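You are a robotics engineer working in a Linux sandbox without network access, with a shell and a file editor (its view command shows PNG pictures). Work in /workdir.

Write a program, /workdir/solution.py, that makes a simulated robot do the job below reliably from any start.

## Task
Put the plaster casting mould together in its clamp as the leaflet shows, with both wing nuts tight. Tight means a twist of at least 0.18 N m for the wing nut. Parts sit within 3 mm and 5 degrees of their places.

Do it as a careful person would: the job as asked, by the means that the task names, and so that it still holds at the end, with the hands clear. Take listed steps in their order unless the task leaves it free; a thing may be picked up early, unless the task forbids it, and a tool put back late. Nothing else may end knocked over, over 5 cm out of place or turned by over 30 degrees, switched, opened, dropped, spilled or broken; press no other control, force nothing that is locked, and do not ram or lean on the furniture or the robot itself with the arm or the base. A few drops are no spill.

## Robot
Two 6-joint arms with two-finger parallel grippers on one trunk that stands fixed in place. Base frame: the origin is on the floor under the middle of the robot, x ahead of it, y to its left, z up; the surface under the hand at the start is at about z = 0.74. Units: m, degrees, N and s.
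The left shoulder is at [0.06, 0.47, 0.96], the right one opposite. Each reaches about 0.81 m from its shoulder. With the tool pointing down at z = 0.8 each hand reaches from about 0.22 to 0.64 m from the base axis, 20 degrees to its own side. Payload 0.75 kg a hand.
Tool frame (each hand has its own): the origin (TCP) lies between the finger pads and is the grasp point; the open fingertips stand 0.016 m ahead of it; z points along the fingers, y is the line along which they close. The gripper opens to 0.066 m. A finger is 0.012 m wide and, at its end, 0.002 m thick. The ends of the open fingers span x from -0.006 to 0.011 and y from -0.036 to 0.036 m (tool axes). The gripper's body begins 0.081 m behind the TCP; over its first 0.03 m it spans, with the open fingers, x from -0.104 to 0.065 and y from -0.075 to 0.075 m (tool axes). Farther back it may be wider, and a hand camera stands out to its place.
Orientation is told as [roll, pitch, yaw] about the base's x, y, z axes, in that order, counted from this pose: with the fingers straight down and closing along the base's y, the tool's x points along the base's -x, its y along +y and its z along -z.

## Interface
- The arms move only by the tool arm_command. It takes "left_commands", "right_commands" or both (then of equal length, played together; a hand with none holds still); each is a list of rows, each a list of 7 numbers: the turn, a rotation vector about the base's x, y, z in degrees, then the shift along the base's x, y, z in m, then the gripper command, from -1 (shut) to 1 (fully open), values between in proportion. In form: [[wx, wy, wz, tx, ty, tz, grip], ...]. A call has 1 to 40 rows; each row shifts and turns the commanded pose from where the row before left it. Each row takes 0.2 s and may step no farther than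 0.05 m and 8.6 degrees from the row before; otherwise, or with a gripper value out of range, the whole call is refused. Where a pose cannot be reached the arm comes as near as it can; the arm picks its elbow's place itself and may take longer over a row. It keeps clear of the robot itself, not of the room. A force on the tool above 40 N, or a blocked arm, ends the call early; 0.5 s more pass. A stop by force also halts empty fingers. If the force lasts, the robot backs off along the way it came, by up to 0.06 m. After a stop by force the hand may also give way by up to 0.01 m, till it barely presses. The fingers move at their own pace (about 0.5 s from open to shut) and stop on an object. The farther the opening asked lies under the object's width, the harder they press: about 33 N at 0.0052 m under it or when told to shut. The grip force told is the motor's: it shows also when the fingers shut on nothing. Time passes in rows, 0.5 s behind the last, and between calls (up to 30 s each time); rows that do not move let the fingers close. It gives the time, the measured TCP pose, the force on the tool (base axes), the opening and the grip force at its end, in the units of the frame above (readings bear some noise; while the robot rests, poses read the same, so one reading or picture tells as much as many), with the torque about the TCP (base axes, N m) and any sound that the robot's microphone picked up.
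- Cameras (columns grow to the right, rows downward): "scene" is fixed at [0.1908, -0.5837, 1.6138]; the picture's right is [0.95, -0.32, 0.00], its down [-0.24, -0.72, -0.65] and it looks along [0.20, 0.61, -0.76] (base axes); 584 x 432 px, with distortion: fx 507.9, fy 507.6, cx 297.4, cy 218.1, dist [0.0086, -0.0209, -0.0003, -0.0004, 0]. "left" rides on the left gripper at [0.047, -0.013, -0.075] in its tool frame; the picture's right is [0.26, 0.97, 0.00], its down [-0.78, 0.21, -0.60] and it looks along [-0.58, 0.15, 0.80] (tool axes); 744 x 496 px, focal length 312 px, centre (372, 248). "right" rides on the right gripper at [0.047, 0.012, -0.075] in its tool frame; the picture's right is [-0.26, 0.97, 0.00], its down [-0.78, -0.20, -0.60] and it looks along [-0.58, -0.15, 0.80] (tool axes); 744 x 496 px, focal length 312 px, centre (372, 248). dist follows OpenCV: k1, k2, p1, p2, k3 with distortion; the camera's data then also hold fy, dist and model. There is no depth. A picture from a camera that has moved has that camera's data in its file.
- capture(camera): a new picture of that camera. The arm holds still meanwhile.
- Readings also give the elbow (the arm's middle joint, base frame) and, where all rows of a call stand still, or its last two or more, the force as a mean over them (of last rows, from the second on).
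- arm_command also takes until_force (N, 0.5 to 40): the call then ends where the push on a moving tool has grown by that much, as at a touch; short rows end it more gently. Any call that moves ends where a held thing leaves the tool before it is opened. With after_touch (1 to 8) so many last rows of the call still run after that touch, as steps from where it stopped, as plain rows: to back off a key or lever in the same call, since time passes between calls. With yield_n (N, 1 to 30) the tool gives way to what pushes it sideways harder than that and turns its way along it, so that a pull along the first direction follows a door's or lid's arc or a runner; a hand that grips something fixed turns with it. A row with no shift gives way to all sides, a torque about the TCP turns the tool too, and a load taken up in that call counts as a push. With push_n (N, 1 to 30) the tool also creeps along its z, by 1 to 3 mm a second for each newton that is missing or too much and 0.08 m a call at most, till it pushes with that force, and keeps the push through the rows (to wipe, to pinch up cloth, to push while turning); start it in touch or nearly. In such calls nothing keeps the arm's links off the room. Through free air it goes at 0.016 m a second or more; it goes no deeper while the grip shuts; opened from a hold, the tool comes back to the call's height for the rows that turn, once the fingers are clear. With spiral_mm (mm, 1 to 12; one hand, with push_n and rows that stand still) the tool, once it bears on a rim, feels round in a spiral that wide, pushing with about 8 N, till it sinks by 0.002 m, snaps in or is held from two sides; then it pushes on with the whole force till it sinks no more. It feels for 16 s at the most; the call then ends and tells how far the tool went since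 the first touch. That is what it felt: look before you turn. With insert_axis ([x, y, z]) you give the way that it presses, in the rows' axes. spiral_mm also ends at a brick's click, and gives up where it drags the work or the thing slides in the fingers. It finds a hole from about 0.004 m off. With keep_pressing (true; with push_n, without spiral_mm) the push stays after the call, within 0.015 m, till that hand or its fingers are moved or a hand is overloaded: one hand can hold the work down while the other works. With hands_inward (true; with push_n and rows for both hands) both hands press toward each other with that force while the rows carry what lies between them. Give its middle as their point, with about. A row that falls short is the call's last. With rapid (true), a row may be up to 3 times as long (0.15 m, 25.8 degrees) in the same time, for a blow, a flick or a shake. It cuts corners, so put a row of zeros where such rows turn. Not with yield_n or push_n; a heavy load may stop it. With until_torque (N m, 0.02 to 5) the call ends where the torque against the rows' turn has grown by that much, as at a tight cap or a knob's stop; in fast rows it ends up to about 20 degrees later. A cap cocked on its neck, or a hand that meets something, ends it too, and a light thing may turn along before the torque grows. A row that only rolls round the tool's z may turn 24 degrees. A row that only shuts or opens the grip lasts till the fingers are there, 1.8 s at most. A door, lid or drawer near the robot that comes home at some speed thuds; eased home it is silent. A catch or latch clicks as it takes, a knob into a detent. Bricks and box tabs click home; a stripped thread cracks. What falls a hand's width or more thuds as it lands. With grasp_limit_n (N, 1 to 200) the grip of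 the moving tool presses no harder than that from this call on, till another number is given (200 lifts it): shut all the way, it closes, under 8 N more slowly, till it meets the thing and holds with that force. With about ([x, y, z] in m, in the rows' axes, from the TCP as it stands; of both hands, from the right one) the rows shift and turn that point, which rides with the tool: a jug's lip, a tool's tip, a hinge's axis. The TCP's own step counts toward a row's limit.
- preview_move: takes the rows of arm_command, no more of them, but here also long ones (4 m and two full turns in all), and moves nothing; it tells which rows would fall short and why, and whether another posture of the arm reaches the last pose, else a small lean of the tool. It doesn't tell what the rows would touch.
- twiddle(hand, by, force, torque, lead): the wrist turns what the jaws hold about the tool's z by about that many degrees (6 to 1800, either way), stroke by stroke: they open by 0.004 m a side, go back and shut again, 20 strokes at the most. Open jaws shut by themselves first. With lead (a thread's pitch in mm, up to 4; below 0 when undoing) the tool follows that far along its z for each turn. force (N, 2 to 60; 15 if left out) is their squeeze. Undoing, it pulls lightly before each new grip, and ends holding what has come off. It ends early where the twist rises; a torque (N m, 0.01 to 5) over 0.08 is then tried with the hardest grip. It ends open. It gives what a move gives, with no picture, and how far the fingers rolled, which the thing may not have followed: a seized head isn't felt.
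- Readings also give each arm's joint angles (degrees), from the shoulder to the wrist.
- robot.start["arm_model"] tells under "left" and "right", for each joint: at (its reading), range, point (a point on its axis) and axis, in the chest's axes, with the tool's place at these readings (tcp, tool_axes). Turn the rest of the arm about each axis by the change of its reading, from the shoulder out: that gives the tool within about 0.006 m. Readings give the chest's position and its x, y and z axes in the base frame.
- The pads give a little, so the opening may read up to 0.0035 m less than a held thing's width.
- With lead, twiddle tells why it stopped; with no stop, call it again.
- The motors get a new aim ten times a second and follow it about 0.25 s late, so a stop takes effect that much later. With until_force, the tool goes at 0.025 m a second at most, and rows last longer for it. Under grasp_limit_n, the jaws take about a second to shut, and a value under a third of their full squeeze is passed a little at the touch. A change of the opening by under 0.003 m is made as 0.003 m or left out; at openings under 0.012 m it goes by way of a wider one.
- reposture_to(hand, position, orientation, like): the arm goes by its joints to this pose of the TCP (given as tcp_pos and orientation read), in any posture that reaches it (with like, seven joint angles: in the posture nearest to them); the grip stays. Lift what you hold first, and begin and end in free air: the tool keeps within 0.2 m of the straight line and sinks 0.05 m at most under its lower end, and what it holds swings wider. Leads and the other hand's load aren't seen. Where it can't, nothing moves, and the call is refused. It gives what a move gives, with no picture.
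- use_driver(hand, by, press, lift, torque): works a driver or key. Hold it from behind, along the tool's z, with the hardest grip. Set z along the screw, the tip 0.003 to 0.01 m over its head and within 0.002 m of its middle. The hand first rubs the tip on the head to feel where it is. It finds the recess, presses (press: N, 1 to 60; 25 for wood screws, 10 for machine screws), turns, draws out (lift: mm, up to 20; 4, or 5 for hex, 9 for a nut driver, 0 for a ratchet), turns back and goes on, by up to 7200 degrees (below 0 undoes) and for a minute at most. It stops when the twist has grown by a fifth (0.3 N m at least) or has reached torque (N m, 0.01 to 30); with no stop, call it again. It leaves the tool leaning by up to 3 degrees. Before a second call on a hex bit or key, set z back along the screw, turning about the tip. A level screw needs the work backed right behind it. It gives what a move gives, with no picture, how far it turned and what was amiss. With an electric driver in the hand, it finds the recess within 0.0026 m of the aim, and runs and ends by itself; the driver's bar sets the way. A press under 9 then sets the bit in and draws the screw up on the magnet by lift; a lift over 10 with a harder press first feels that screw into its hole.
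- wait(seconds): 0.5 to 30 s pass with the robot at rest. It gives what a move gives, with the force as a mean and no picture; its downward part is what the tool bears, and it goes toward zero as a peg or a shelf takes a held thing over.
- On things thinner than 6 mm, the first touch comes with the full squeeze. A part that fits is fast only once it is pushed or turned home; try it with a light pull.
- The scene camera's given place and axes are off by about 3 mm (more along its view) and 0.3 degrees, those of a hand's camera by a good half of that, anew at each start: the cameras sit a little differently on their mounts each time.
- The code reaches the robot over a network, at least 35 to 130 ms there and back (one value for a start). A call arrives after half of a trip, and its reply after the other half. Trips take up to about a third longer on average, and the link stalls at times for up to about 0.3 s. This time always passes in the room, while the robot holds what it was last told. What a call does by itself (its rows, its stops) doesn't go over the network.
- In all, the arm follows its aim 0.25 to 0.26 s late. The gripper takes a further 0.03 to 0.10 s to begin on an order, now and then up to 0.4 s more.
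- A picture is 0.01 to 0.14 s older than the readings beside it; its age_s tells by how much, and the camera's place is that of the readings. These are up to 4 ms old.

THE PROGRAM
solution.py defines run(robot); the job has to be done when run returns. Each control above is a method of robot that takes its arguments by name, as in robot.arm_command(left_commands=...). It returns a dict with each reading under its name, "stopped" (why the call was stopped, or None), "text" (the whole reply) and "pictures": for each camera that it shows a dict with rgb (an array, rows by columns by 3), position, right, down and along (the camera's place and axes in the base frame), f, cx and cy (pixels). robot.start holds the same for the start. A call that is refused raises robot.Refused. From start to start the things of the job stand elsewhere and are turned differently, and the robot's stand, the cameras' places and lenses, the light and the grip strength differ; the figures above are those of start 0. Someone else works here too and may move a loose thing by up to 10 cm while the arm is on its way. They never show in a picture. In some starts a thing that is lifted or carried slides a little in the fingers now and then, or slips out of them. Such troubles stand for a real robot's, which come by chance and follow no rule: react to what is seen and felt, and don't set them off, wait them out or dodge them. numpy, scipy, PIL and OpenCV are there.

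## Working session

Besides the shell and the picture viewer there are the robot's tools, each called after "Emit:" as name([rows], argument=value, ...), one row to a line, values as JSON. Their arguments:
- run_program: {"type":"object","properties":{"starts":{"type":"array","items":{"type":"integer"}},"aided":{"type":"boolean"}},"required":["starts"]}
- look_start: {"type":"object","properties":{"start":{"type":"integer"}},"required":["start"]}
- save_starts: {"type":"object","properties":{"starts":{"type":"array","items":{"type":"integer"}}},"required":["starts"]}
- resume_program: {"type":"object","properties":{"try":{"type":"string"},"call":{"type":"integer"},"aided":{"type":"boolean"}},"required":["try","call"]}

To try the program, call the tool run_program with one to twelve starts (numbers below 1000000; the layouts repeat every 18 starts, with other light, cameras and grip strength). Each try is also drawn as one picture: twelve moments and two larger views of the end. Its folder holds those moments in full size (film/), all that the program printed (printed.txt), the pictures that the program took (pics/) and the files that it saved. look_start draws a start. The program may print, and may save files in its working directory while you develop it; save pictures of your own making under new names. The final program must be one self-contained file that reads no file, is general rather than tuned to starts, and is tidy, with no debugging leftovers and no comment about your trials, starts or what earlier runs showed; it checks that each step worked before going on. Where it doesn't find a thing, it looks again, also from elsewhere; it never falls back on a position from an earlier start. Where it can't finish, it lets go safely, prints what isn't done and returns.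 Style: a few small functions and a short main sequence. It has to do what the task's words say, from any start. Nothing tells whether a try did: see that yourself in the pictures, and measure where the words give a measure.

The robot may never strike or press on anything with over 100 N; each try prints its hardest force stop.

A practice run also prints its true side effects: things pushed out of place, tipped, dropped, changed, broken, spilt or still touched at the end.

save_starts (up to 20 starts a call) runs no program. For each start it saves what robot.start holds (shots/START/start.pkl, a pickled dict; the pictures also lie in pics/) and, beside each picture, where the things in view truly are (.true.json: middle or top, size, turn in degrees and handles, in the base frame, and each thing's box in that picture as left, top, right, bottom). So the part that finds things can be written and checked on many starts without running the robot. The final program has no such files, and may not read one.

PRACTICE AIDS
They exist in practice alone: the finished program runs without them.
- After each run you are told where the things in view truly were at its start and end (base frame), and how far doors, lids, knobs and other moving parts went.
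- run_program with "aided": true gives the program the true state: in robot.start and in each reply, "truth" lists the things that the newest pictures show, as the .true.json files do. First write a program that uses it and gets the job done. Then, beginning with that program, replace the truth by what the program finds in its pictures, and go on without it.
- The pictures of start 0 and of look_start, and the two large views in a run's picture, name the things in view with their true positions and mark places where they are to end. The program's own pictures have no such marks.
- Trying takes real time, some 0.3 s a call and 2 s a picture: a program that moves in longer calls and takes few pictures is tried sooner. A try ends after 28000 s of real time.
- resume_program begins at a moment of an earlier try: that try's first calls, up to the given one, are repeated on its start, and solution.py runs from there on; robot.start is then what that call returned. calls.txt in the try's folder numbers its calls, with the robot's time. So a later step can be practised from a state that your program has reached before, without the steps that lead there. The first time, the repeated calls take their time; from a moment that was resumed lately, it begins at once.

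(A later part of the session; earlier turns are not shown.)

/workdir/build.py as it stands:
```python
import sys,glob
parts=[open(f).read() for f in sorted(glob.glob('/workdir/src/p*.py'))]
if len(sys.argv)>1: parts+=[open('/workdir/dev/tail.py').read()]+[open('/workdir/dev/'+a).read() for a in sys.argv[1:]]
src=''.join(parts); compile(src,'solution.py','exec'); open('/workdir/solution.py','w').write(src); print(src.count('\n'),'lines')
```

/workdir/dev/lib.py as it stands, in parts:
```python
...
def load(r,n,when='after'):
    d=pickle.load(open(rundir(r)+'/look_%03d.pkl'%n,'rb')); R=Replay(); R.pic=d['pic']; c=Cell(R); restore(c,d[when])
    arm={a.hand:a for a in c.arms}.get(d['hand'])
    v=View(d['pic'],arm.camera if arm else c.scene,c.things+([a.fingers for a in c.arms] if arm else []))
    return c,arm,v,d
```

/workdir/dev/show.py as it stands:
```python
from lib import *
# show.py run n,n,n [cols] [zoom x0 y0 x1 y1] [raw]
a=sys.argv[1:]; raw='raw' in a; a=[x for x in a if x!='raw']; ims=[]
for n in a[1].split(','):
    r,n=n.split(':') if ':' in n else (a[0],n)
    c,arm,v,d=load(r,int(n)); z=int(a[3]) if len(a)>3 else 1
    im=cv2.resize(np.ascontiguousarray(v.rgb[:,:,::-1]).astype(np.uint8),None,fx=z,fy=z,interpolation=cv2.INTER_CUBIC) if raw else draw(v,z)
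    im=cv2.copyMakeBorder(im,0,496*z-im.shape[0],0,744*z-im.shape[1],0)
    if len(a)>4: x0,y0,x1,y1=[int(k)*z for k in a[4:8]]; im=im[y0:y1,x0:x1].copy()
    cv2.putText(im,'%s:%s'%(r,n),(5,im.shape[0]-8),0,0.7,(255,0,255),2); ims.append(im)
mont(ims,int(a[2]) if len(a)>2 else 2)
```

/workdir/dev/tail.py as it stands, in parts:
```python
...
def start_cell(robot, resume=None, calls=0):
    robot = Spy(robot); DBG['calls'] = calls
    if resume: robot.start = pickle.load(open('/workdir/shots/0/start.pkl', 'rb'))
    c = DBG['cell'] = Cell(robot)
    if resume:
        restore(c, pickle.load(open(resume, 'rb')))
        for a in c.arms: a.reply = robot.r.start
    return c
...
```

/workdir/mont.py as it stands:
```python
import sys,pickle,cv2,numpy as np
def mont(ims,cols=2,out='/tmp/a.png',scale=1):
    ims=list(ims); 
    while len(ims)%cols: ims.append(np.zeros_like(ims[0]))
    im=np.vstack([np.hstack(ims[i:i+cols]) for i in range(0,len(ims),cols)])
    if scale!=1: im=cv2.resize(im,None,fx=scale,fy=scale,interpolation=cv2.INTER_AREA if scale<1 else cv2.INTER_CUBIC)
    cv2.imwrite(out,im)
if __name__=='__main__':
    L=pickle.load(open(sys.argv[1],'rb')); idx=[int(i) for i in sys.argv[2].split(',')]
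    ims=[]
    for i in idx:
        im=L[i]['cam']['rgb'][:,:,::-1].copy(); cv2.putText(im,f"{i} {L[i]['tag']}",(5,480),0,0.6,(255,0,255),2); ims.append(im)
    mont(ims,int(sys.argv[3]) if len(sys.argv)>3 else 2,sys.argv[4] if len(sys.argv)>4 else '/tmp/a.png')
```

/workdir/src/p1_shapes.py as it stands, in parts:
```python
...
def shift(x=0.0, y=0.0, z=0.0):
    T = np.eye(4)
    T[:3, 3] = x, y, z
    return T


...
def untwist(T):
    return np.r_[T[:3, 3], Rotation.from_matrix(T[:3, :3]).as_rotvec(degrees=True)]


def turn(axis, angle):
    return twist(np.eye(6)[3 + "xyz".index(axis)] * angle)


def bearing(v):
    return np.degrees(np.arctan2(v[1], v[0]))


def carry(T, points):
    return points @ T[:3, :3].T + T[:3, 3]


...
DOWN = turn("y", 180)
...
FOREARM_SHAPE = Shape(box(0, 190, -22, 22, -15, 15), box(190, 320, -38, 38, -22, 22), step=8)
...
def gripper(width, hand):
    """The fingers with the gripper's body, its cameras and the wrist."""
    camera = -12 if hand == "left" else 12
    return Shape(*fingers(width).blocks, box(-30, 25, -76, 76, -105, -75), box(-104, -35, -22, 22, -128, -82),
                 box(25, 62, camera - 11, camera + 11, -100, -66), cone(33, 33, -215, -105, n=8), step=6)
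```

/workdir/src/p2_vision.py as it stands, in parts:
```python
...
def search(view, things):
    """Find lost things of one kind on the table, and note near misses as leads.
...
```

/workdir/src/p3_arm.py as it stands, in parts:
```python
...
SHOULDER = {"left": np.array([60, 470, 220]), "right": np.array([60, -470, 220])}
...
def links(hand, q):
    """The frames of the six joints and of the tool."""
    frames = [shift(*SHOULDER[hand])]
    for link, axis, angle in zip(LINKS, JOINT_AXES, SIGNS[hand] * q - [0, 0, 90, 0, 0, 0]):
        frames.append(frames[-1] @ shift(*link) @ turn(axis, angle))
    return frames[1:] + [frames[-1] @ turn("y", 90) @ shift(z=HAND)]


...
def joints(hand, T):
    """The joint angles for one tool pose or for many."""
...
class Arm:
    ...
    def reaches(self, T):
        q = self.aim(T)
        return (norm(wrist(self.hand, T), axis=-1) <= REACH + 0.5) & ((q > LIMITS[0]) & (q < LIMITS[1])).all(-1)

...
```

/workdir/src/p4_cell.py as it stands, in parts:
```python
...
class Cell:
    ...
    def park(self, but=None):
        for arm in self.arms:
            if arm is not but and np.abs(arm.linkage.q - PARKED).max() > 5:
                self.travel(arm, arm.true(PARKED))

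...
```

```bash
cd /workdir/dev; awk -F'[][ ]' '$2>=319 && $2<=546' ../runs/042_start60/printed.txt | sed 's/sc \(0...\)[0-9]*/sc \1/; s/  */ /g; s/jump.*//' | cut -c1-150 | awk '!/look 1(3[5-9]|4[0-9]|7[0-9]|8[0-9])/'
```

```text
[319 699s] look 119 left cl63 le75 fo53 nu87 nu92 
[319 699s] held w 38.6 sc 0.86 [ 4.5 -0.1 23.6 -15.1 0.8 -179.2] err [1.7 0.3 0. ]
[319 699s] PICK nut left t-10 s0 l0 w38 w 38.6 in hand [-0.9 0.1 -0.1 0.6 -0.4 0.2] score 0.87
[319 699s] PLACE nut left wing nut [ 0. 85. 137.8 0. 0. 120. ] cost 0.0
[323 711s] look 120 left cl95 le75 fo93 co100 ba95 nu80 nu94 
[324 711s] look 121 right le75 co100 ba78 nu56 
[324 711s] held w 38.6 sc 0.79 [ 4.6 -0.1 23.4 -15.1 0.8 -179.3] off [ 0.7 2.2 24.5] rot [-0. -0.1 0. ] err [ 3.8 -1. -0.5]
[326 718s] settle 2 calls miss [-0.6 -0.4 0.4] max 0.8 q [ 41. 42. 53. 2. 77. -17.]
[327 718s] look 122 left cl94 le75 fo84 co99 ba94 nu82 nu87 
[328 718s] look 123 right le75 co100 ba77 nu45 
[328 718s] held w 38.6 sc 0.82 [ 4.6 -0.1 23.5 -15.1 1. -179.3] off [-0.8 0.5 14.9] rot [-0.3 0.3 0.2] err [ 4.4 -0.7 0.8]
[329 723s] settle 1 calls miss [-0.2 0.1 0.9] max 0.4 q [ 41. 42. 54. 2. 76. -17.]
[331 724s] look 124 left cl90 le75 fo96 co99 ba95 nu87 nu67 
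[332 724s] look 125 right le75 co100 ba76 nu46 
[332 724s] held w 38.6 sc 0.86 [ 4.6 -0.1 23.4 -15.1 1. -179.3] off [-0.2 -1.2 6.2] rot [-0.1 -0.2 -0.1] err [ 2.8 -1.3 0.1]
[334 732s] look 126 left cl91 le75 fo96 co99 ba96 nu85 
[335 732s] look 127 right le75 co100 ba77 nu40 
[335 732s] held w 38.6 sc 0.84 [ 4.6 -0.2 23.5 15.3 -1.6 179.3] off [0.4 0.4 0.1] rot [0.1 0.3 0.1] err [ 3.5 -0.8 0. ]
[338 740s] look 128 left cl86 le75 fo89 co100 ba83 nu89 
[339 740s] look 129 right le75 co100 ba74 nu18 
[339 740s] PLACED nut off [ 0. -0.1 -137.8 -0. -0. 22.7] score 0.42 UNSEATED
[339 740s] MARK placed
[342 754s] look 130 scene cl63 le75 fo67 co95 ba76 nu?0 nu80 5.9s
[344 763s] look 131 left cl76 le75 fo81 ba68 nu?0 nu87 
[347 774s] look 132 right cl77 le75 fo94 co98 ba78 si87 nu? nu94 
[349 781s] look 133 right cl83 le75 fo65 co98 ba58 nu? 
[351 789s] look 134 right cl78 le75 fo97 nu? nu96 
[390 925s] look 150 left cl77 le75 nu? 
[392 929s] look 151 left le75 nu? 
[394 935s] look 152 left le75 nu? 
[396 939s] look 153 left le75 nu? 
[398 943s] look 154 left le75 nu? 
[398 943s] PLAN nut at [ 396.9 -153.1 10.2] right t-5 s0 l0 w38 cost 3.2 SPOT margin 5 3.1s
[401 954s] look 155 right cl83 le75 fo80 si89 nu? nu93 
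[402 957s] settle 1 calls miss [ 0.1 -0.9 0.3] max 0.9 q [ 43. 35. 95. 1. 47. -50.]
[403 957s] look 156 right cl84 le75 fo81 si91 nu? nu90 
[406 961s] settle 3 calls miss [-0.9 -0.9 -1.2] max 1.4 q [ 43. 37. 95. 1. 44. -50.]
[409 963s] look 157 right cl86 le75 fo90 si90 nu? nu90 
[409 963s] held w 38.6 sc 0.89 [ 4.7 -0.1 24.5 0.2 5. -0.5] err [ 0.2 -1.1 0.5]
[409 963s] PICK nut right t-5 s0 l0 w38 w 38.6 in hand [ 0.2 0. 1.1 0.2 0. -0.5] score 0.90
[409 963s] PLACE nut spot [320. -50. 0. 0. 0. 90.] cost 2.8
[412 969s] look 158 right cl60 le75 fo47 nu? nu90 
[412 969s] held w 38.6 sc 0.90 [ 4.7 -0.1 24.4 0.2 5.1 -0.5] off [-0.6 -1.2 16.2] rot [-0. -0. -0.3] err [ 1.4 -0.1 0.4]
[413 972s] settle 1 calls miss [-1.8 0.2 0.4] max 1.9 q [ 59. 41. 86. -0. 49. -37.]
[414 972s] look 159 right cl58 le75 nu? nu88 
[414 972s] held w 38.6 sc 0.87 [ 4.7 -0.1 24.4 0.2 5. -0.5] off [ 0.4 -0.4 8.3] rot [ 0.3 -0.1 0.1] err [1.3 0.6 0.5]
[416 975s] settle 2 calls miss [-0.8 1.8 1.6] max 2.1 q [ 59. 42. 86. -0. 49. -37.]
[420 980s] look 160 right cl81 le75 fo64 nu? nu92 
[420 980s] PLACED nut off [ 2.5 -0.5 -0. -0. 0. -0.6] score 0.92 
[420 980s] MARK placed
[420 980s] PLAN nut at [320.5 -47.5 10.1] left t-10 s0 l0 w38 cost 0.3 seat margin 5 0.7s
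[423 990s] look 161 left cl89 le75 fo70 nu? nu91 
[425 993s] settle 2 calls miss [-0.4 0.5 3.7] max 1.5 q [ 61. 52. 61. 5. 60. -29.]
[426 993s] look 162 left cl77 le75 nu? nu85 
[429 996s] settle 3 calls miss [-0.3 1.1 -0.5] max 1.3 q [ 61. 55. 60. 6. 58. -29.]
[432 1000s] look 163 left cl58 le75 nu? nu86 
[432 1000s] held w 38.6 sc 0.86 [ 5.9 0.1 23.3 -15.7 -0.3 -178.4] err [ 0.2 -0.6 1.7]
[432 1000s] PICK nut left t-10 s0 l0 w38 w 38.6 in hand [ 0.3 -0. -0.4 -0.1 0. 1. ] score 0.86
[432 1000s] PLACE nut left wing nut [ 0. 85. 137.8 0. 0. 120. ] cost 0.0
[436 1011s] look 164 left cl86 le75 fo81 co99 ba83 nu? nu74 
[437 1011s] look 165 right le75 co100 ba56 nu? nu31 
[437 1011s] held w 38.6 sc 0.73 [ 6. 0.1 23.2 -15.9 0.2 -178.5] off [ 1.8 0.4 21.2] rot [ 0.3 0. -0.2] err [ 2.9 -0.9 -0.8]
[438 1017s] settle 1 calls miss [-2.3 -0.2 -2.4] max 2.5 q [ 41. 43. 52. 2. 78. -17.]
[439 1017s] look 166 left cl90 le75 fo86 co97 ba83 nu? nu68 
[440 1017s] look 167 right le75 co100 ba57 nu? nu25 
[440 1017s] held w 38.6 sc 0.68 [ 5.9 0. 23.3 -15.8 0.3 -178.5] off [ 1.3 0.6 18.3] rot [-0.1 0.2 0.1] err [ 3.3 -1.6 0.2]
[448 1027s] settle 8 calls miss [-1.6 0.6 -3.3] max 2.2 q [ 41. 42. 53. 3. 76. -17.]
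[450 1029s] look 168 left cl88 le75 fo93 co96 ba73 nu? nu6 
[451 1029s] look 169 right le75 co100 ba56 nu? nu5 
[451 1029s] held w 37.1 sc 0.62 [ 5.1 -0.6 15.3 16.9 -4. 178.8] off [ 0. -0. 17.7] rot [-1.5 2.2 1.1] err [ 3.4 -1. -0.3]
[454 1038s] held w 38.6 sc 0.64 [ 2.2 -0.2 4. -19.5 5.7 -178.8] off [ 0.1 0.5 16.9] rot [ 1.1 1.9 -0.2] err [ 3.4 -0.9 -0.2]
[458 1046s] held w 38.6 sc 0.62 [ 2.1 -0.6 3.1 -18.1 3.8 -177.6] off [-0.2 0.4 16.8] rot [ 1.1 3.8 -0.7] err [ 3.4 -1. -0.3]
[459 1051s] settle 1 calls miss [-0.4 -0.3 -0. ] max 0.6 q [ 41. 42. 58. 1. 71. -15.]
[461 1051s] held w 38.6 sc 0.63 [ 1.7 -0.4 2.2 -18.8 4.3 -177.9] off [-0.2 0.5 17.4] rot [0. 1.6 0.9] err [ 3.1 -0.7 0.3]
[469 1062s] settle 8 calls miss [ 0.2 -1.8 2.6] max 2.2 q [ 41. 41. 61. 1. 68. -16.]
[472 1064s] held w 35.4 sc 0.67 [ -1.5 -0.5 -7.2 -19.3 4.8 -178.2] off [-1. 0.8 17.7] rot [-0.1 0.4 0.4] err [ 3. -0.4 0.6]
[475 1073s] held w 35.1 sc 0.67 [ -1.9 -0.2 -7.8 19.1 -5.5 178.7] off [ 0.2 0.3 17.5] rot [-0.4 0.1 1.1] err [ 3.2 -0.8 0.5]
[478 1093s] held w 35.1 sc 0.65 [ -2. -0.1 -8. 19.2 -5.6 178.1] off [-0.5 1. 17.9] rot [-1.4 -1.2 1.2] err [ 3.2 -0.9 0.9]
[479 1099s] TEXT heard: thud
[483 1101s] held w 35.4 sc 0.74 [ -1.8 -0.7 9.7 1.6 -5. 179. ] off [-22.8 -15.9 9.7] rot [-9.2 -2.2 -0.3] err [ 3.7 -1.5 0.6]
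[487 1113s] settle 4 calls miss [ 1.2 -0. 4.5] max 2.1 q [ 43. 50. 42. -4. 88. -16.]
[489 1113s] held w 35.4 sc 0.81 [ -2. -0.7 9.5 -0.8 -5.2 178.3] off [-2.4 -0.5 11.9] rot [-1. -0.9 0.3] err [ 4.4 -2.5 -0.2]
[491 1121s] settle 2 calls miss [ 0.2 0. -0. ] max 0.3 q [ 43. 52. 38. -4. 91. -17.]
[494 1122s] held w 35.4 sc 0.82 [ -2.1 -0.7 9.7 -0.6 -5.1 178.4] off [ 1.3 -0.9 5.8] rot [ 0.2 0.3 -0.2] err [ 3.3 -1.1 -0.2]
[497 1129s] held w 35.2 sc 0.83 [ -2.3 -0.8 9.6 -0.3 -5.5 177.9] off [ 0.7 -0.2 -0.5] rot [0. 0.1 0.3] err [ 3.7 -1.4 -0.5]
[500 1136s] look 190 left cl90 le75 fo90 co100 ba82 nu? nu87 
[501 1136s] look 191 right le75 co100 ba56 nu? nu8 
[501 1136s] PLACED nut off [ 0. -0.2 0.2 0. 0. 2.5] score 0.85 
[501 1136s] MARK placed
[504 1151s] look 192 scene cl67 le75 fo71 co96 ba78 nu? nu67 5.0s
[506 1160s] look 193 left cl78 le75 nu? 
[508 1166s] look 194 left le75 nu81 
[511 1177s] look 195 left le75 nu70 
[514 1181s] settle 3 calls miss [ 1.3 0.2 -0.4] max 1.4 q [ 23. 57. 50. 3. 68. -25.]
[515 1181s] look 196 left le75 nu65 
[517 1184s] settle 2 calls miss [ 0.4 -0.4 1. ] max 0.7 q [ 23. 60. 50. 3. 65. -26.]
[520 1186s] look 197 left le75 nu56 
[520 1186s] held w 38.6 sc 0.55 [ 12.7 -0.2 5.9 0.1 123.6 -1.4] err [ 5.5 -1.8 -1.2]
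[520 1186s] PICK nut left t-5 s0 l0 w38 w 38.6 in hand [-2.1 -0.1 1. -1. -1.4 -0.6] score 0.56
[520 1186s] PLACE nut spot [320. 200. 11.8 90.7 90.7 -52.4] cost 17.9
[523 1194s] look 198 left cl94 le75 nu55 
[523 1194s] held w 38.6 sc 0.54 [ 12.9 0. 4.8 -0.3 124.7 -0.5] off [-1.3 2.2 17.2] rot [ 1. 0.2 -0.5] err [ 3.6 -0.5 -1.2]
[524 1197s] settle 1 calls miss [0. 1.3 0.6] max 1.5 q [ 46. 27. 115. 5. 37. -47.]
[525 1197s] look 199 left cl89 le75 nu56 
[525 1197s] held w 38.6 sc 0.55 [ 13. 0. 4.5 -0.3 125. -0.2] off [-1.1 -0.3 8.5] rot [ 0.5 0.2 -0.5] err [ 2.8 -0.1 -0.9]
[526 1200s] settle 1 calls miss [0. 1.8 0.4] max 1.9 q [ 46. 27. 115. 6. 36. -48.]
[530 1205s] look 200 left cl97 le75 fo96 nu?35 
[530 1205s] PLACED nut off [ 10.1 -1.4 6. 0.5 -120. -0.3] score 0.35 
[530 1205s] MARK placed
[532 1212s] look 201 scene cl70 le75 fo73 co97 ba78 nu?55 nu69 7.4s
[534 1222s] look 202 left cl87 le75 fo95 co78 ba62 si72 si97 nu84 nu29 
[536 1240s] look 203 left le75 nu75 
[538 1242s] settle 2 calls miss [0.8 0.3 0.8] max 1.0 q [ 57. 43. 87. -16. 78. -25.]
[539 1242s] look 204 left le75 nu76 
[541 1245s] settle 2 calls miss [-0.8 -0.4 0.8] max 1.0 q [ 56. 44. 89. -17. 75. -24.]
[544 1247s] look 205 left le75 nu41 
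[544 1247s] held w 38.6 sc 0.42 [14.4 -0. 13.5 -0.1 90. -0.2] err [ 3.1 0.1 -0.2]
[544 1247s] PICK nut left t30 s0 l0 w38 w 38.6 in hand [-1.2 -0.1 -0.3 -0.2 0. -0. ] score 0.43
[544 1247s] PLACE nut spot [320. -50. 4.8 0. 30. 0. ] cost 3.7
```

```bash
cd /workdir/dev; python show.py 42.60 126,127,128,129,130,131 2 2 150 0 600 280; awk -F'[][ ]' '$2>=544 && $2<=600' ../runs/042_start60/printed.txt | sed 's/sc \(0...\)[0-9]*/sc \1/; s/  */ /g; s/jump.*//' | cut -c1-150 | grep -v TEXT
```

```text
[544 1247s] look 205 left le75 nu41 
[544 1247s] held w 38.6 sc 0.42 [14.4 -0. 13.5 -0.1 90. -0.2] err [ 3.1 0.1 -0.2]
[544 1247s] PICK nut left t30 s0 l0 w38 w 38.6 in hand [-1.2 -0.1 -0.3 -0.2 0. -0. ] score 0.43
[544 1247s] PLACE nut spot [320. -50. 4.8 0. 30. 0. ] cost 3.7
[548 1261s] look 206 left cl81 le75 co9 ba38 nu46 
[548 1261s] held w 38.6 sc 0.47 [14.9 -0.3 12.5 1.3 91.4 -0.4] off [-3. -1.3 32.8] rot [-1.9 1.2 0. ] err [ 1.3 -1.1 0.3]
[556 1272s] settle 8 calls miss [ 2.5 1.8 -24.2] max 9.2 q [ 81. 57. 69. -71. 68. 122.]
[557 1272s] look 207 left cl77 le75 co7 ba37 nu47 
[557 1272s] held w 38.6 sc 0.45 [14.9 -0.3 12.5 1.3 91.4 -0.4] off [-3.1 -2.4 33. ] rot [-2. 1.2 -0. ] err [ 1.1 -1.1 0.5]
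[565 1281s] settle 8 calls miss [ 2.8 2.4 -28.5] max 10.9 q [ 81. 57. 69. -71. 68. 122.]
[569 1285s] look 208 left cl62 le75 fo86 co100 ba64 nu75 nu46 
[569 1285s] PLACED nut off [-25.8 -1.1 -9.2 148.1 2.8 -61.2] score 0.75 
[569 1285s] MARK placed
[574 1348s] look 209 left le75 nu72 
[582 1355s] settle 8 calls miss [ 15.4 -3.1 -24.6] max 18.0 q [ 80. 49. 69. -35. 64. -62.]
[585 1358s] look 210 left le75 nu74 
[588 1380s] look 211 left le75 nu75 
[590 1383s] settle 2 calls miss [ 0.6 -0.6 2.4] max 1.2 q [ 72. 48. 71. -14. 53. -81.]
[591 1383s] look 212 left le75 nu78 
[599 1390s] settle 8 calls miss [ 1.7 1.5 -5.2] max 2.9 q [ 72. 50. 70. -16. 52. -80.]
```

View /tmp/a.png

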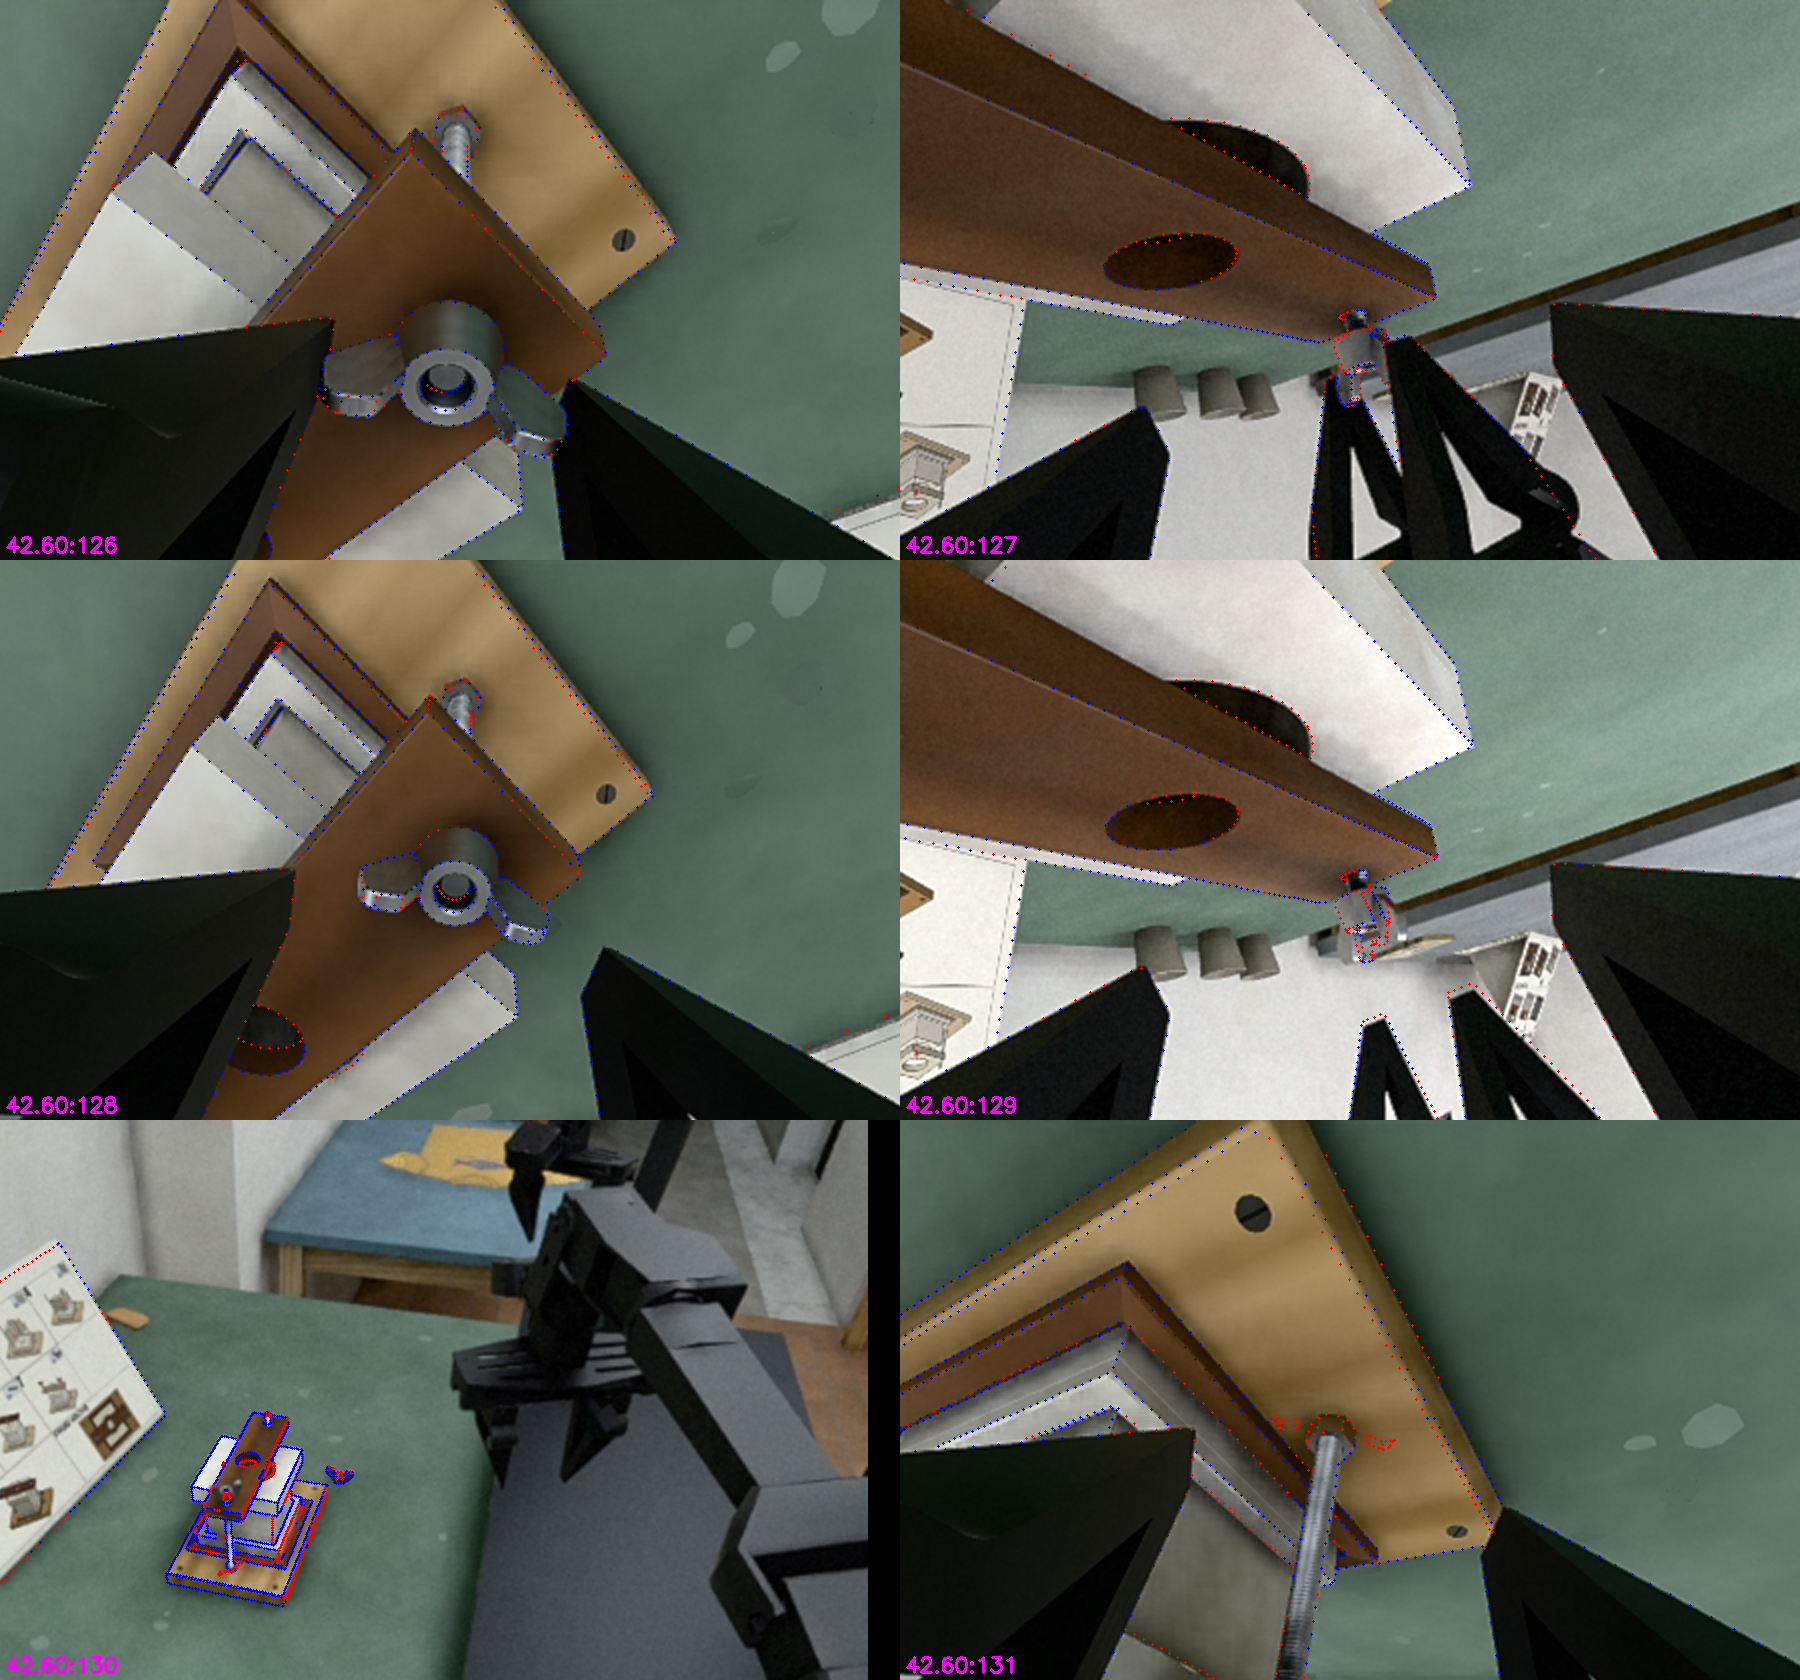

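```bash
cd /workdir/dev; cat > e20.py <<'E'
import re
def run(robot):
    c=start_cell(robot); c.park(); rs=np.random.default_rng(0); out=[]
    for k in range(500):
        a=c.arms[k%2]; s=1 if a.hand=='left' else -1
        y,z=s*rs.uniform(-200,520),rs.choice([10,60,150,250]); p=np.array([370,y,z])
        if y*s<-60: p[0]=330
        T=shift(*p)@turn('z',bearing(p-SHOULDER[a.hand]))@turn('y',-rs.uniform(-15,50))@turn('x',rs.uniform(-25,25))@turn('z',rs.uniform(-150,150))@DOWN
        Ts=[shift(x=-6*i)@T for i in range(34)]
        if not all(a.reaches(t) for t in Ts[:20]): continue
        poses=[links(a.hand,q)[-1] for q in np.linspace(a.command,joints(a.hand,T),7)]+Ts[1:]
        rows=[[*map(float,np.r_[untwist(B@inv(A))[3:],(B-A)[:3,3]/1000]),1.0] for A,B in zip(poses,poses[1:])]
        try: r=robot.preview_move(**{a.hand+'_commands':rows})
        except robot.Refused as e: print(e); continue
        out.append((a.hand,poses[1:],r['text']))
        if len(out)<4: print(r['text'][:600])
    pickle.dump(out,open('probe.pkl','wb')); print(len(out))
E
cd ..; python build.py e20.py
```

```text
1784 lines
```

Emit:
run_program(starts=[67], aided=true)

```text
start 67: the program ran to its end; ended at 24 s after 354 calls; force stops 0; side effects: none; picture: runs/043_start67/film.png
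truly, at the start (base frame, m): mould foot middle [0.465, 0.308, 0.754], turned 86.0 degrees; mould side middle [0.612, -0.021, 0.775], turned -155.0 degrees; mould side middle [0.333, -0.088, 0.775], turned 129.0 degrees; mould side middle [0.473, -0.051, 0.775], turned -49.0 degrees; mould side middle [0.515, -0.15, 0.775], turned -174.0 degrees; pouring collar middle [0.567, 0.566, 0.751], turned 99.0 degrees; clamp bar middle [0.725, 0.395, 0.746], turned -12.0 degrees; wing nut middle [0.26, -0.132, 0.75], turned -111.0 degrees; wing nut middle [0.625, -0.249, 0.75], turned 164.0 degrees
truly, at the end (base frame, m): mould foot middle [0.465, 0.308, 0.754], turned 86.0 degrees; mould side middle [0.612, -0.021, 0.775], turned -155.0 degrees; mould side middle [0.333, -0.088, 0.775], turned 129.0 degrees; mould side middle [0.473, -0.051, 0.775], turned -49.0 degrees; mould side middle [0.515, -0.15, 0.775], turned -174.0 degrees; pouring collar middle [0.567, 0.566, 0.751], turned 99.0 degrees; clamp bar middle [0.725, 0.395, 0.746], turned -12.0 degrees; wing nut middle [0.26, -0.132, 0.75], turned -111.0 degrees; wing nut middle [0.625, -0.249, 0.75], turned 164.0 degrees
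every row is in reach
left hand would fall short: row 33, 34, 35, 36, 37, 38, 39 (row 33: the arm would meet the robot's body; short by 0.004 m and 0.0 degrees; no clear posture reaches the last pose from here)
every row is in reach
350
```

```bash
cd /workdir/dev; cat > /tmp/s.py <<'E'
from lib import *
import re
D=pickle.load(open('/workdir/runs/043_start67/probe.pkl','rb'))
print(Counter(re.sub(r'[\d.]+','',re.sub(r'.*\(row \d+: ','',t))[:40] for _,_,t in D))
ok=[];bad=[]
for h,P,t in D:
    m=re.search(r'\(row (\d+): (.*?);',t)
    n=int(m[1])-1 if m else len(P)
    for i in range(5,min(n,len(P))): ok.append((h,P[i]))
    if m and 'body' in m[2] and n>5: bad.append((h,P[n]))
print(len(ok),len(bad))
def pts(h,T):
    return [carry(T,gripper(66,h).points),carry(links(h,joints(h,T))[2],FOREARM_SHAPE.points)]
B=[pts(*b) for b in bad]; O=[pts(*b) for b in ok]
pickle.dump((bad,ok,B,O),open('/tmp/pr.pkl','wb'))
im=np.full((900,1800,3),255,np.uint8)
def px(p,k): return (int(p[0]*2+100+k*600),int(450-p[1]*1.0))
for g,f in O:
    for P in (g,f):
        for p in P[::5]:
            if p[0]<260:
                k=0 if p[2]<160 else 1 if p[2]<300 else 2; cv2.circle(im,px(p,k),1,(200,200,200),-1)
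for (h,T),(g,f) in zip(bad,B):
    p=g[g[:,0].argmin()]; k=0 if p[2]<160 else 1 if p[2]<300 else 2
    cv2.circle(im,px(p,k),4,(0,0,255) if h=='left' else (255,0,0),-1)
for k in range(3):
    for x in range(0,251,50): cv2.line(im,px((x,-450),k),px((x,450),k),(0,150,0),1)
    for y in range(-400,401,100): cv2.line(im,px((0,y),k),px((250,y),k),(0,150,0),1)
cv2.imwrite('/tmp/a.png',im)
E
PYTHONPATH=.:$PYTHONPATH python /tmp/s.py
```

```text
Counter({"the arm would meet the robot's body; sho": 186, 'every row is in reach': 159, 'joint  at its end ( is at the shoulder);': 4, "the arm can't take that pose from this p": 1})
9547 186
```

View /tmp/a.png

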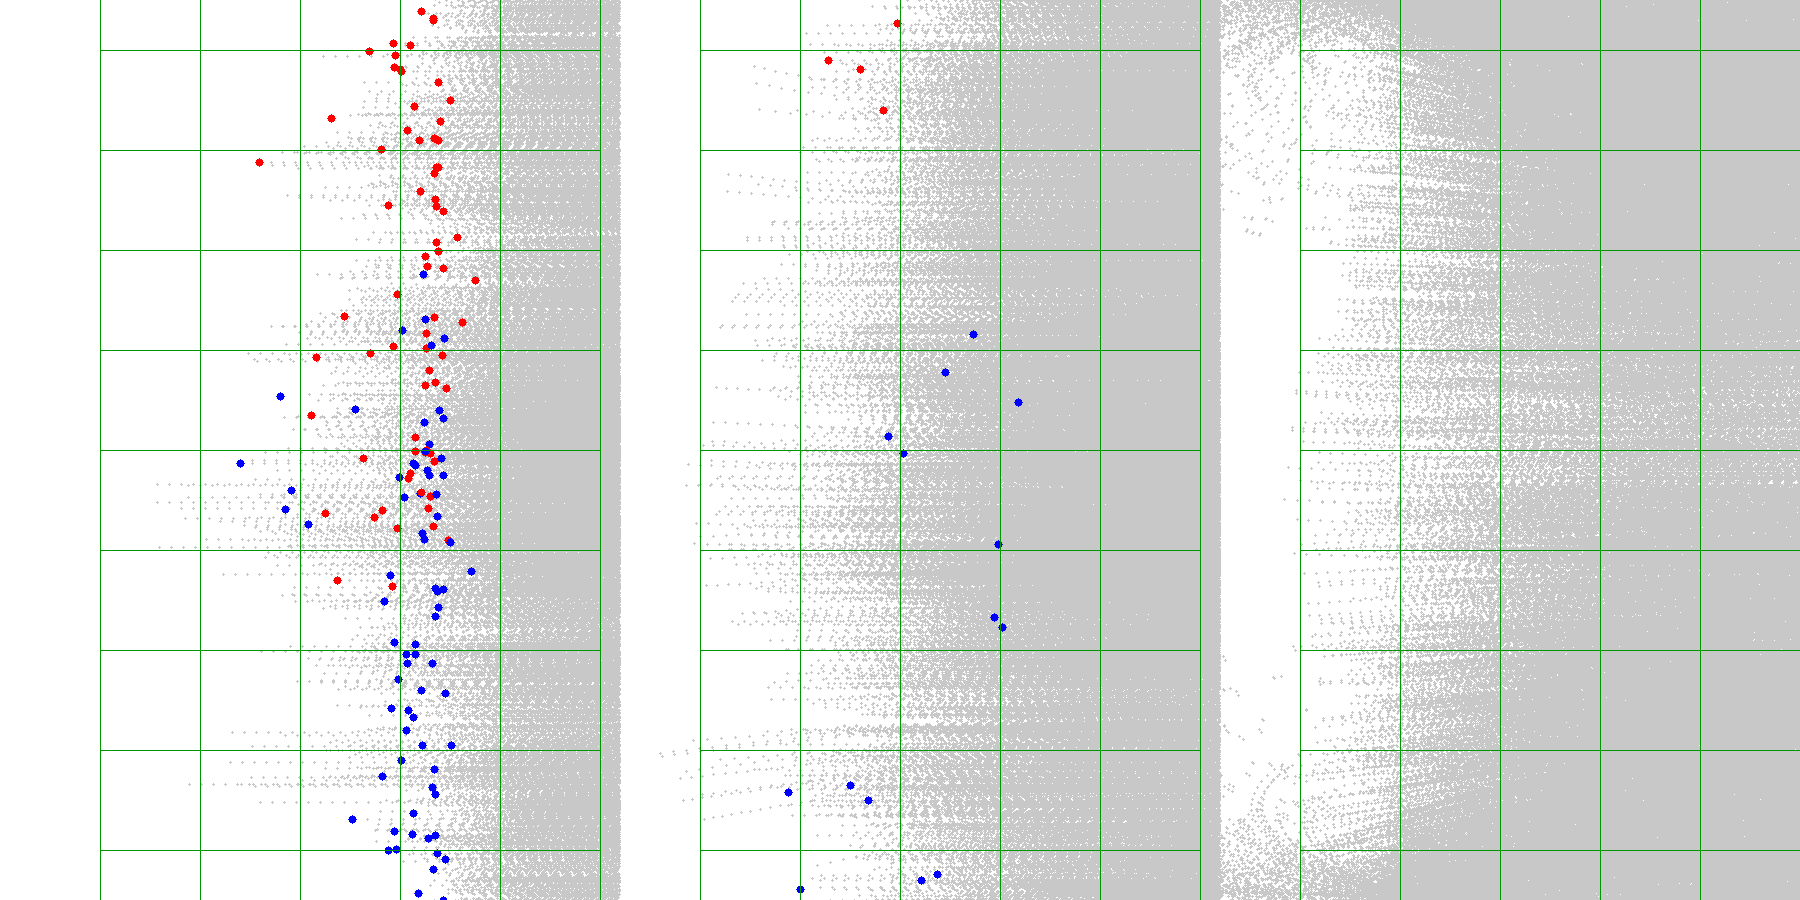

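```bash
cd /workdir/dev; cat > /tmp/s.py <<'E'
from lib import *
bad,ok,B,O=pickle.load(open('/tmp/pr.pkl','rb'))
def f(X,Z,S): return np.array([np.maximum(np.vstack(p)[:,0]-X,np.vstack(p)[:,2]-Z).min() for p in S])
O=O[::3]
for X in (165,175,185,195):
    for Z in (120,140,150,160,170,180,200):
        b=f(X,Z,B); o=f(X,Z,O); print(X,Z,'missed',(b>0).sum(),'worst %.0f'%b.max(),'false',(o<0).sum(),end=' | ')
    print()
b=f(175,160,B)
for i in np.argsort(-b)[:12]:
    h,T=bad[i]; print(h,b[i].round(),T[:3,3].round(),joints(h,T).round(),[p[np.maximum(p[:,0]-175,p[:,2]-160).argmin()].round() for p in B[i]])
for n,r in ((118,'42.67'),(117,'42.67'),(207,'42.60'),(212,'42.60'),(252,'42.60')):
    c,a,v,d=load(r,n); T=links(a.hand,a.linkage.q)[-1]; print(r,n,f(175,160,[[carry(T,gripper(66,a.hand).points)]]))
E
PYTHONPATH=.:$PYTHONPATH python /tmp/s.py
```

```text
165 120 missed 117 worst 105 false 69 | 165 140 missed 84 worst 85 false 196 | 165 150 missed 63 worst 75 false 259 | 165 160 missed 57 worst 65 false 308 | 165 170 missed 51 worst 55 false 343 | 165 180 missed 51 worst 45 false 390 | 165 200 missed 51 worst 25 false 477 | 
175 120 missed 36 worst 105 false 118 | 175 140 missed 15 worst 85 false 295 | 175 150 missed 10 worst 75 false 381 | 175 160 missed 10 worst 65 false 431 | 175 170 missed 10 worst 55 false 467 | 175 180 missed 10 worst 45 false 516 | 175 200 missed 10 worst 25 false 606 | 
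185 120 missed 28 worst 105 false 216 | 185 140 missed 6 worst 85 false 426 | 185 150 missed 6 worst 75 false 506 | 185 160 missed 6 worst 65 false 557 | 185 170 missed 6 worst 55 false 600 | 185 180 missed 6 worst 45 false 639 | 185 200 missed 6 worst 25 false 729 | 
195 120 missed 27 worst 105 false 306 | 195 140 missed 6 worst 85 false 551 | 195 150 missed 6 worst 75 false 650 | 195 160 missed 6 worst 65 false 690 | 195 170 missed 6 worst 55 false 738 | 195 180 missed 6 worst 45 false 784 | 195 200 missed 6 worst 25 false 868 | 
right 65.0 [ 196. -507.  250.] [ -39.  -78.  156.   18.   66. -177.] [array([ 186., -533.,  225.]), array([-144., -282.,  328.])]
right 58.0 [ 208. -457.  250.] [-76. -67. 159.  48.  96.  30.] [array([ 195., -441.,  218.]), array([  43., -542.,  361.])]
right 57.0 [ 190. -421.  250.] [ 95. -74. 157. -42.  92. 129.] [array([ 181., -440.,  217.]), array([  67., -740.,  346.])]
left 57.0 [172. 483. 250.] [-90. -67. 153.  35. 103.  -5.] [array([153., 484., 217.]), array([ 40., 217., 376.])]
left 54.0 [196. 478. 250.] [-97. -72. 158.  45. 105. -12.] [array([183., 476., 214.]), array([ 76., 204., 355.])]
right 53.0 [ 196. -516.  250.] [-110.  -77.  159.   47.  102. -170.] [array([ 184., -513.,  213.]), array([ 172., -217.,  333.])]
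left 6.0 [310.  66.  10.] [ 54.  34. 119. 131.  15. 120.] [array([181., 127.,  91.]), array([216., 195., 200.])]
left 4.0 [298. 117.  10.] [ 44.  35. 131. 132.  39.  77.] [array([179., 212.,  71.]), array([221., 265., 198.])]
right 0.0 [ 244. -113.   10.] [ 66.  35. 103.  -9.  49.  74.] [array([175., -93., 104.]), array([193., -72., 180.])]
left 0.0 [280. 444.  10.] [ 28.  19. 147. -52.  31. -62.] [array([175., 350.,  94.]), array([220., 342., 203.])]
left -1.0 [ 246. -114.   10.] [71. 53. 71.  7. 31. 62.] [array([174., -90., 100.]), array([189., -28., 171.])]
left -2.0 [250.  74.  10.] [ 63.  35. 103.   5.  37. 146.] [array([173.,  62.,  90.]), array([211.,  92., 194.])]
42.67 118 [-35.3]
42.67 117 [-31.2]
42.60 207 [25.2]
42.60 212 [-32.1]
42.60 252 [-20.]
```

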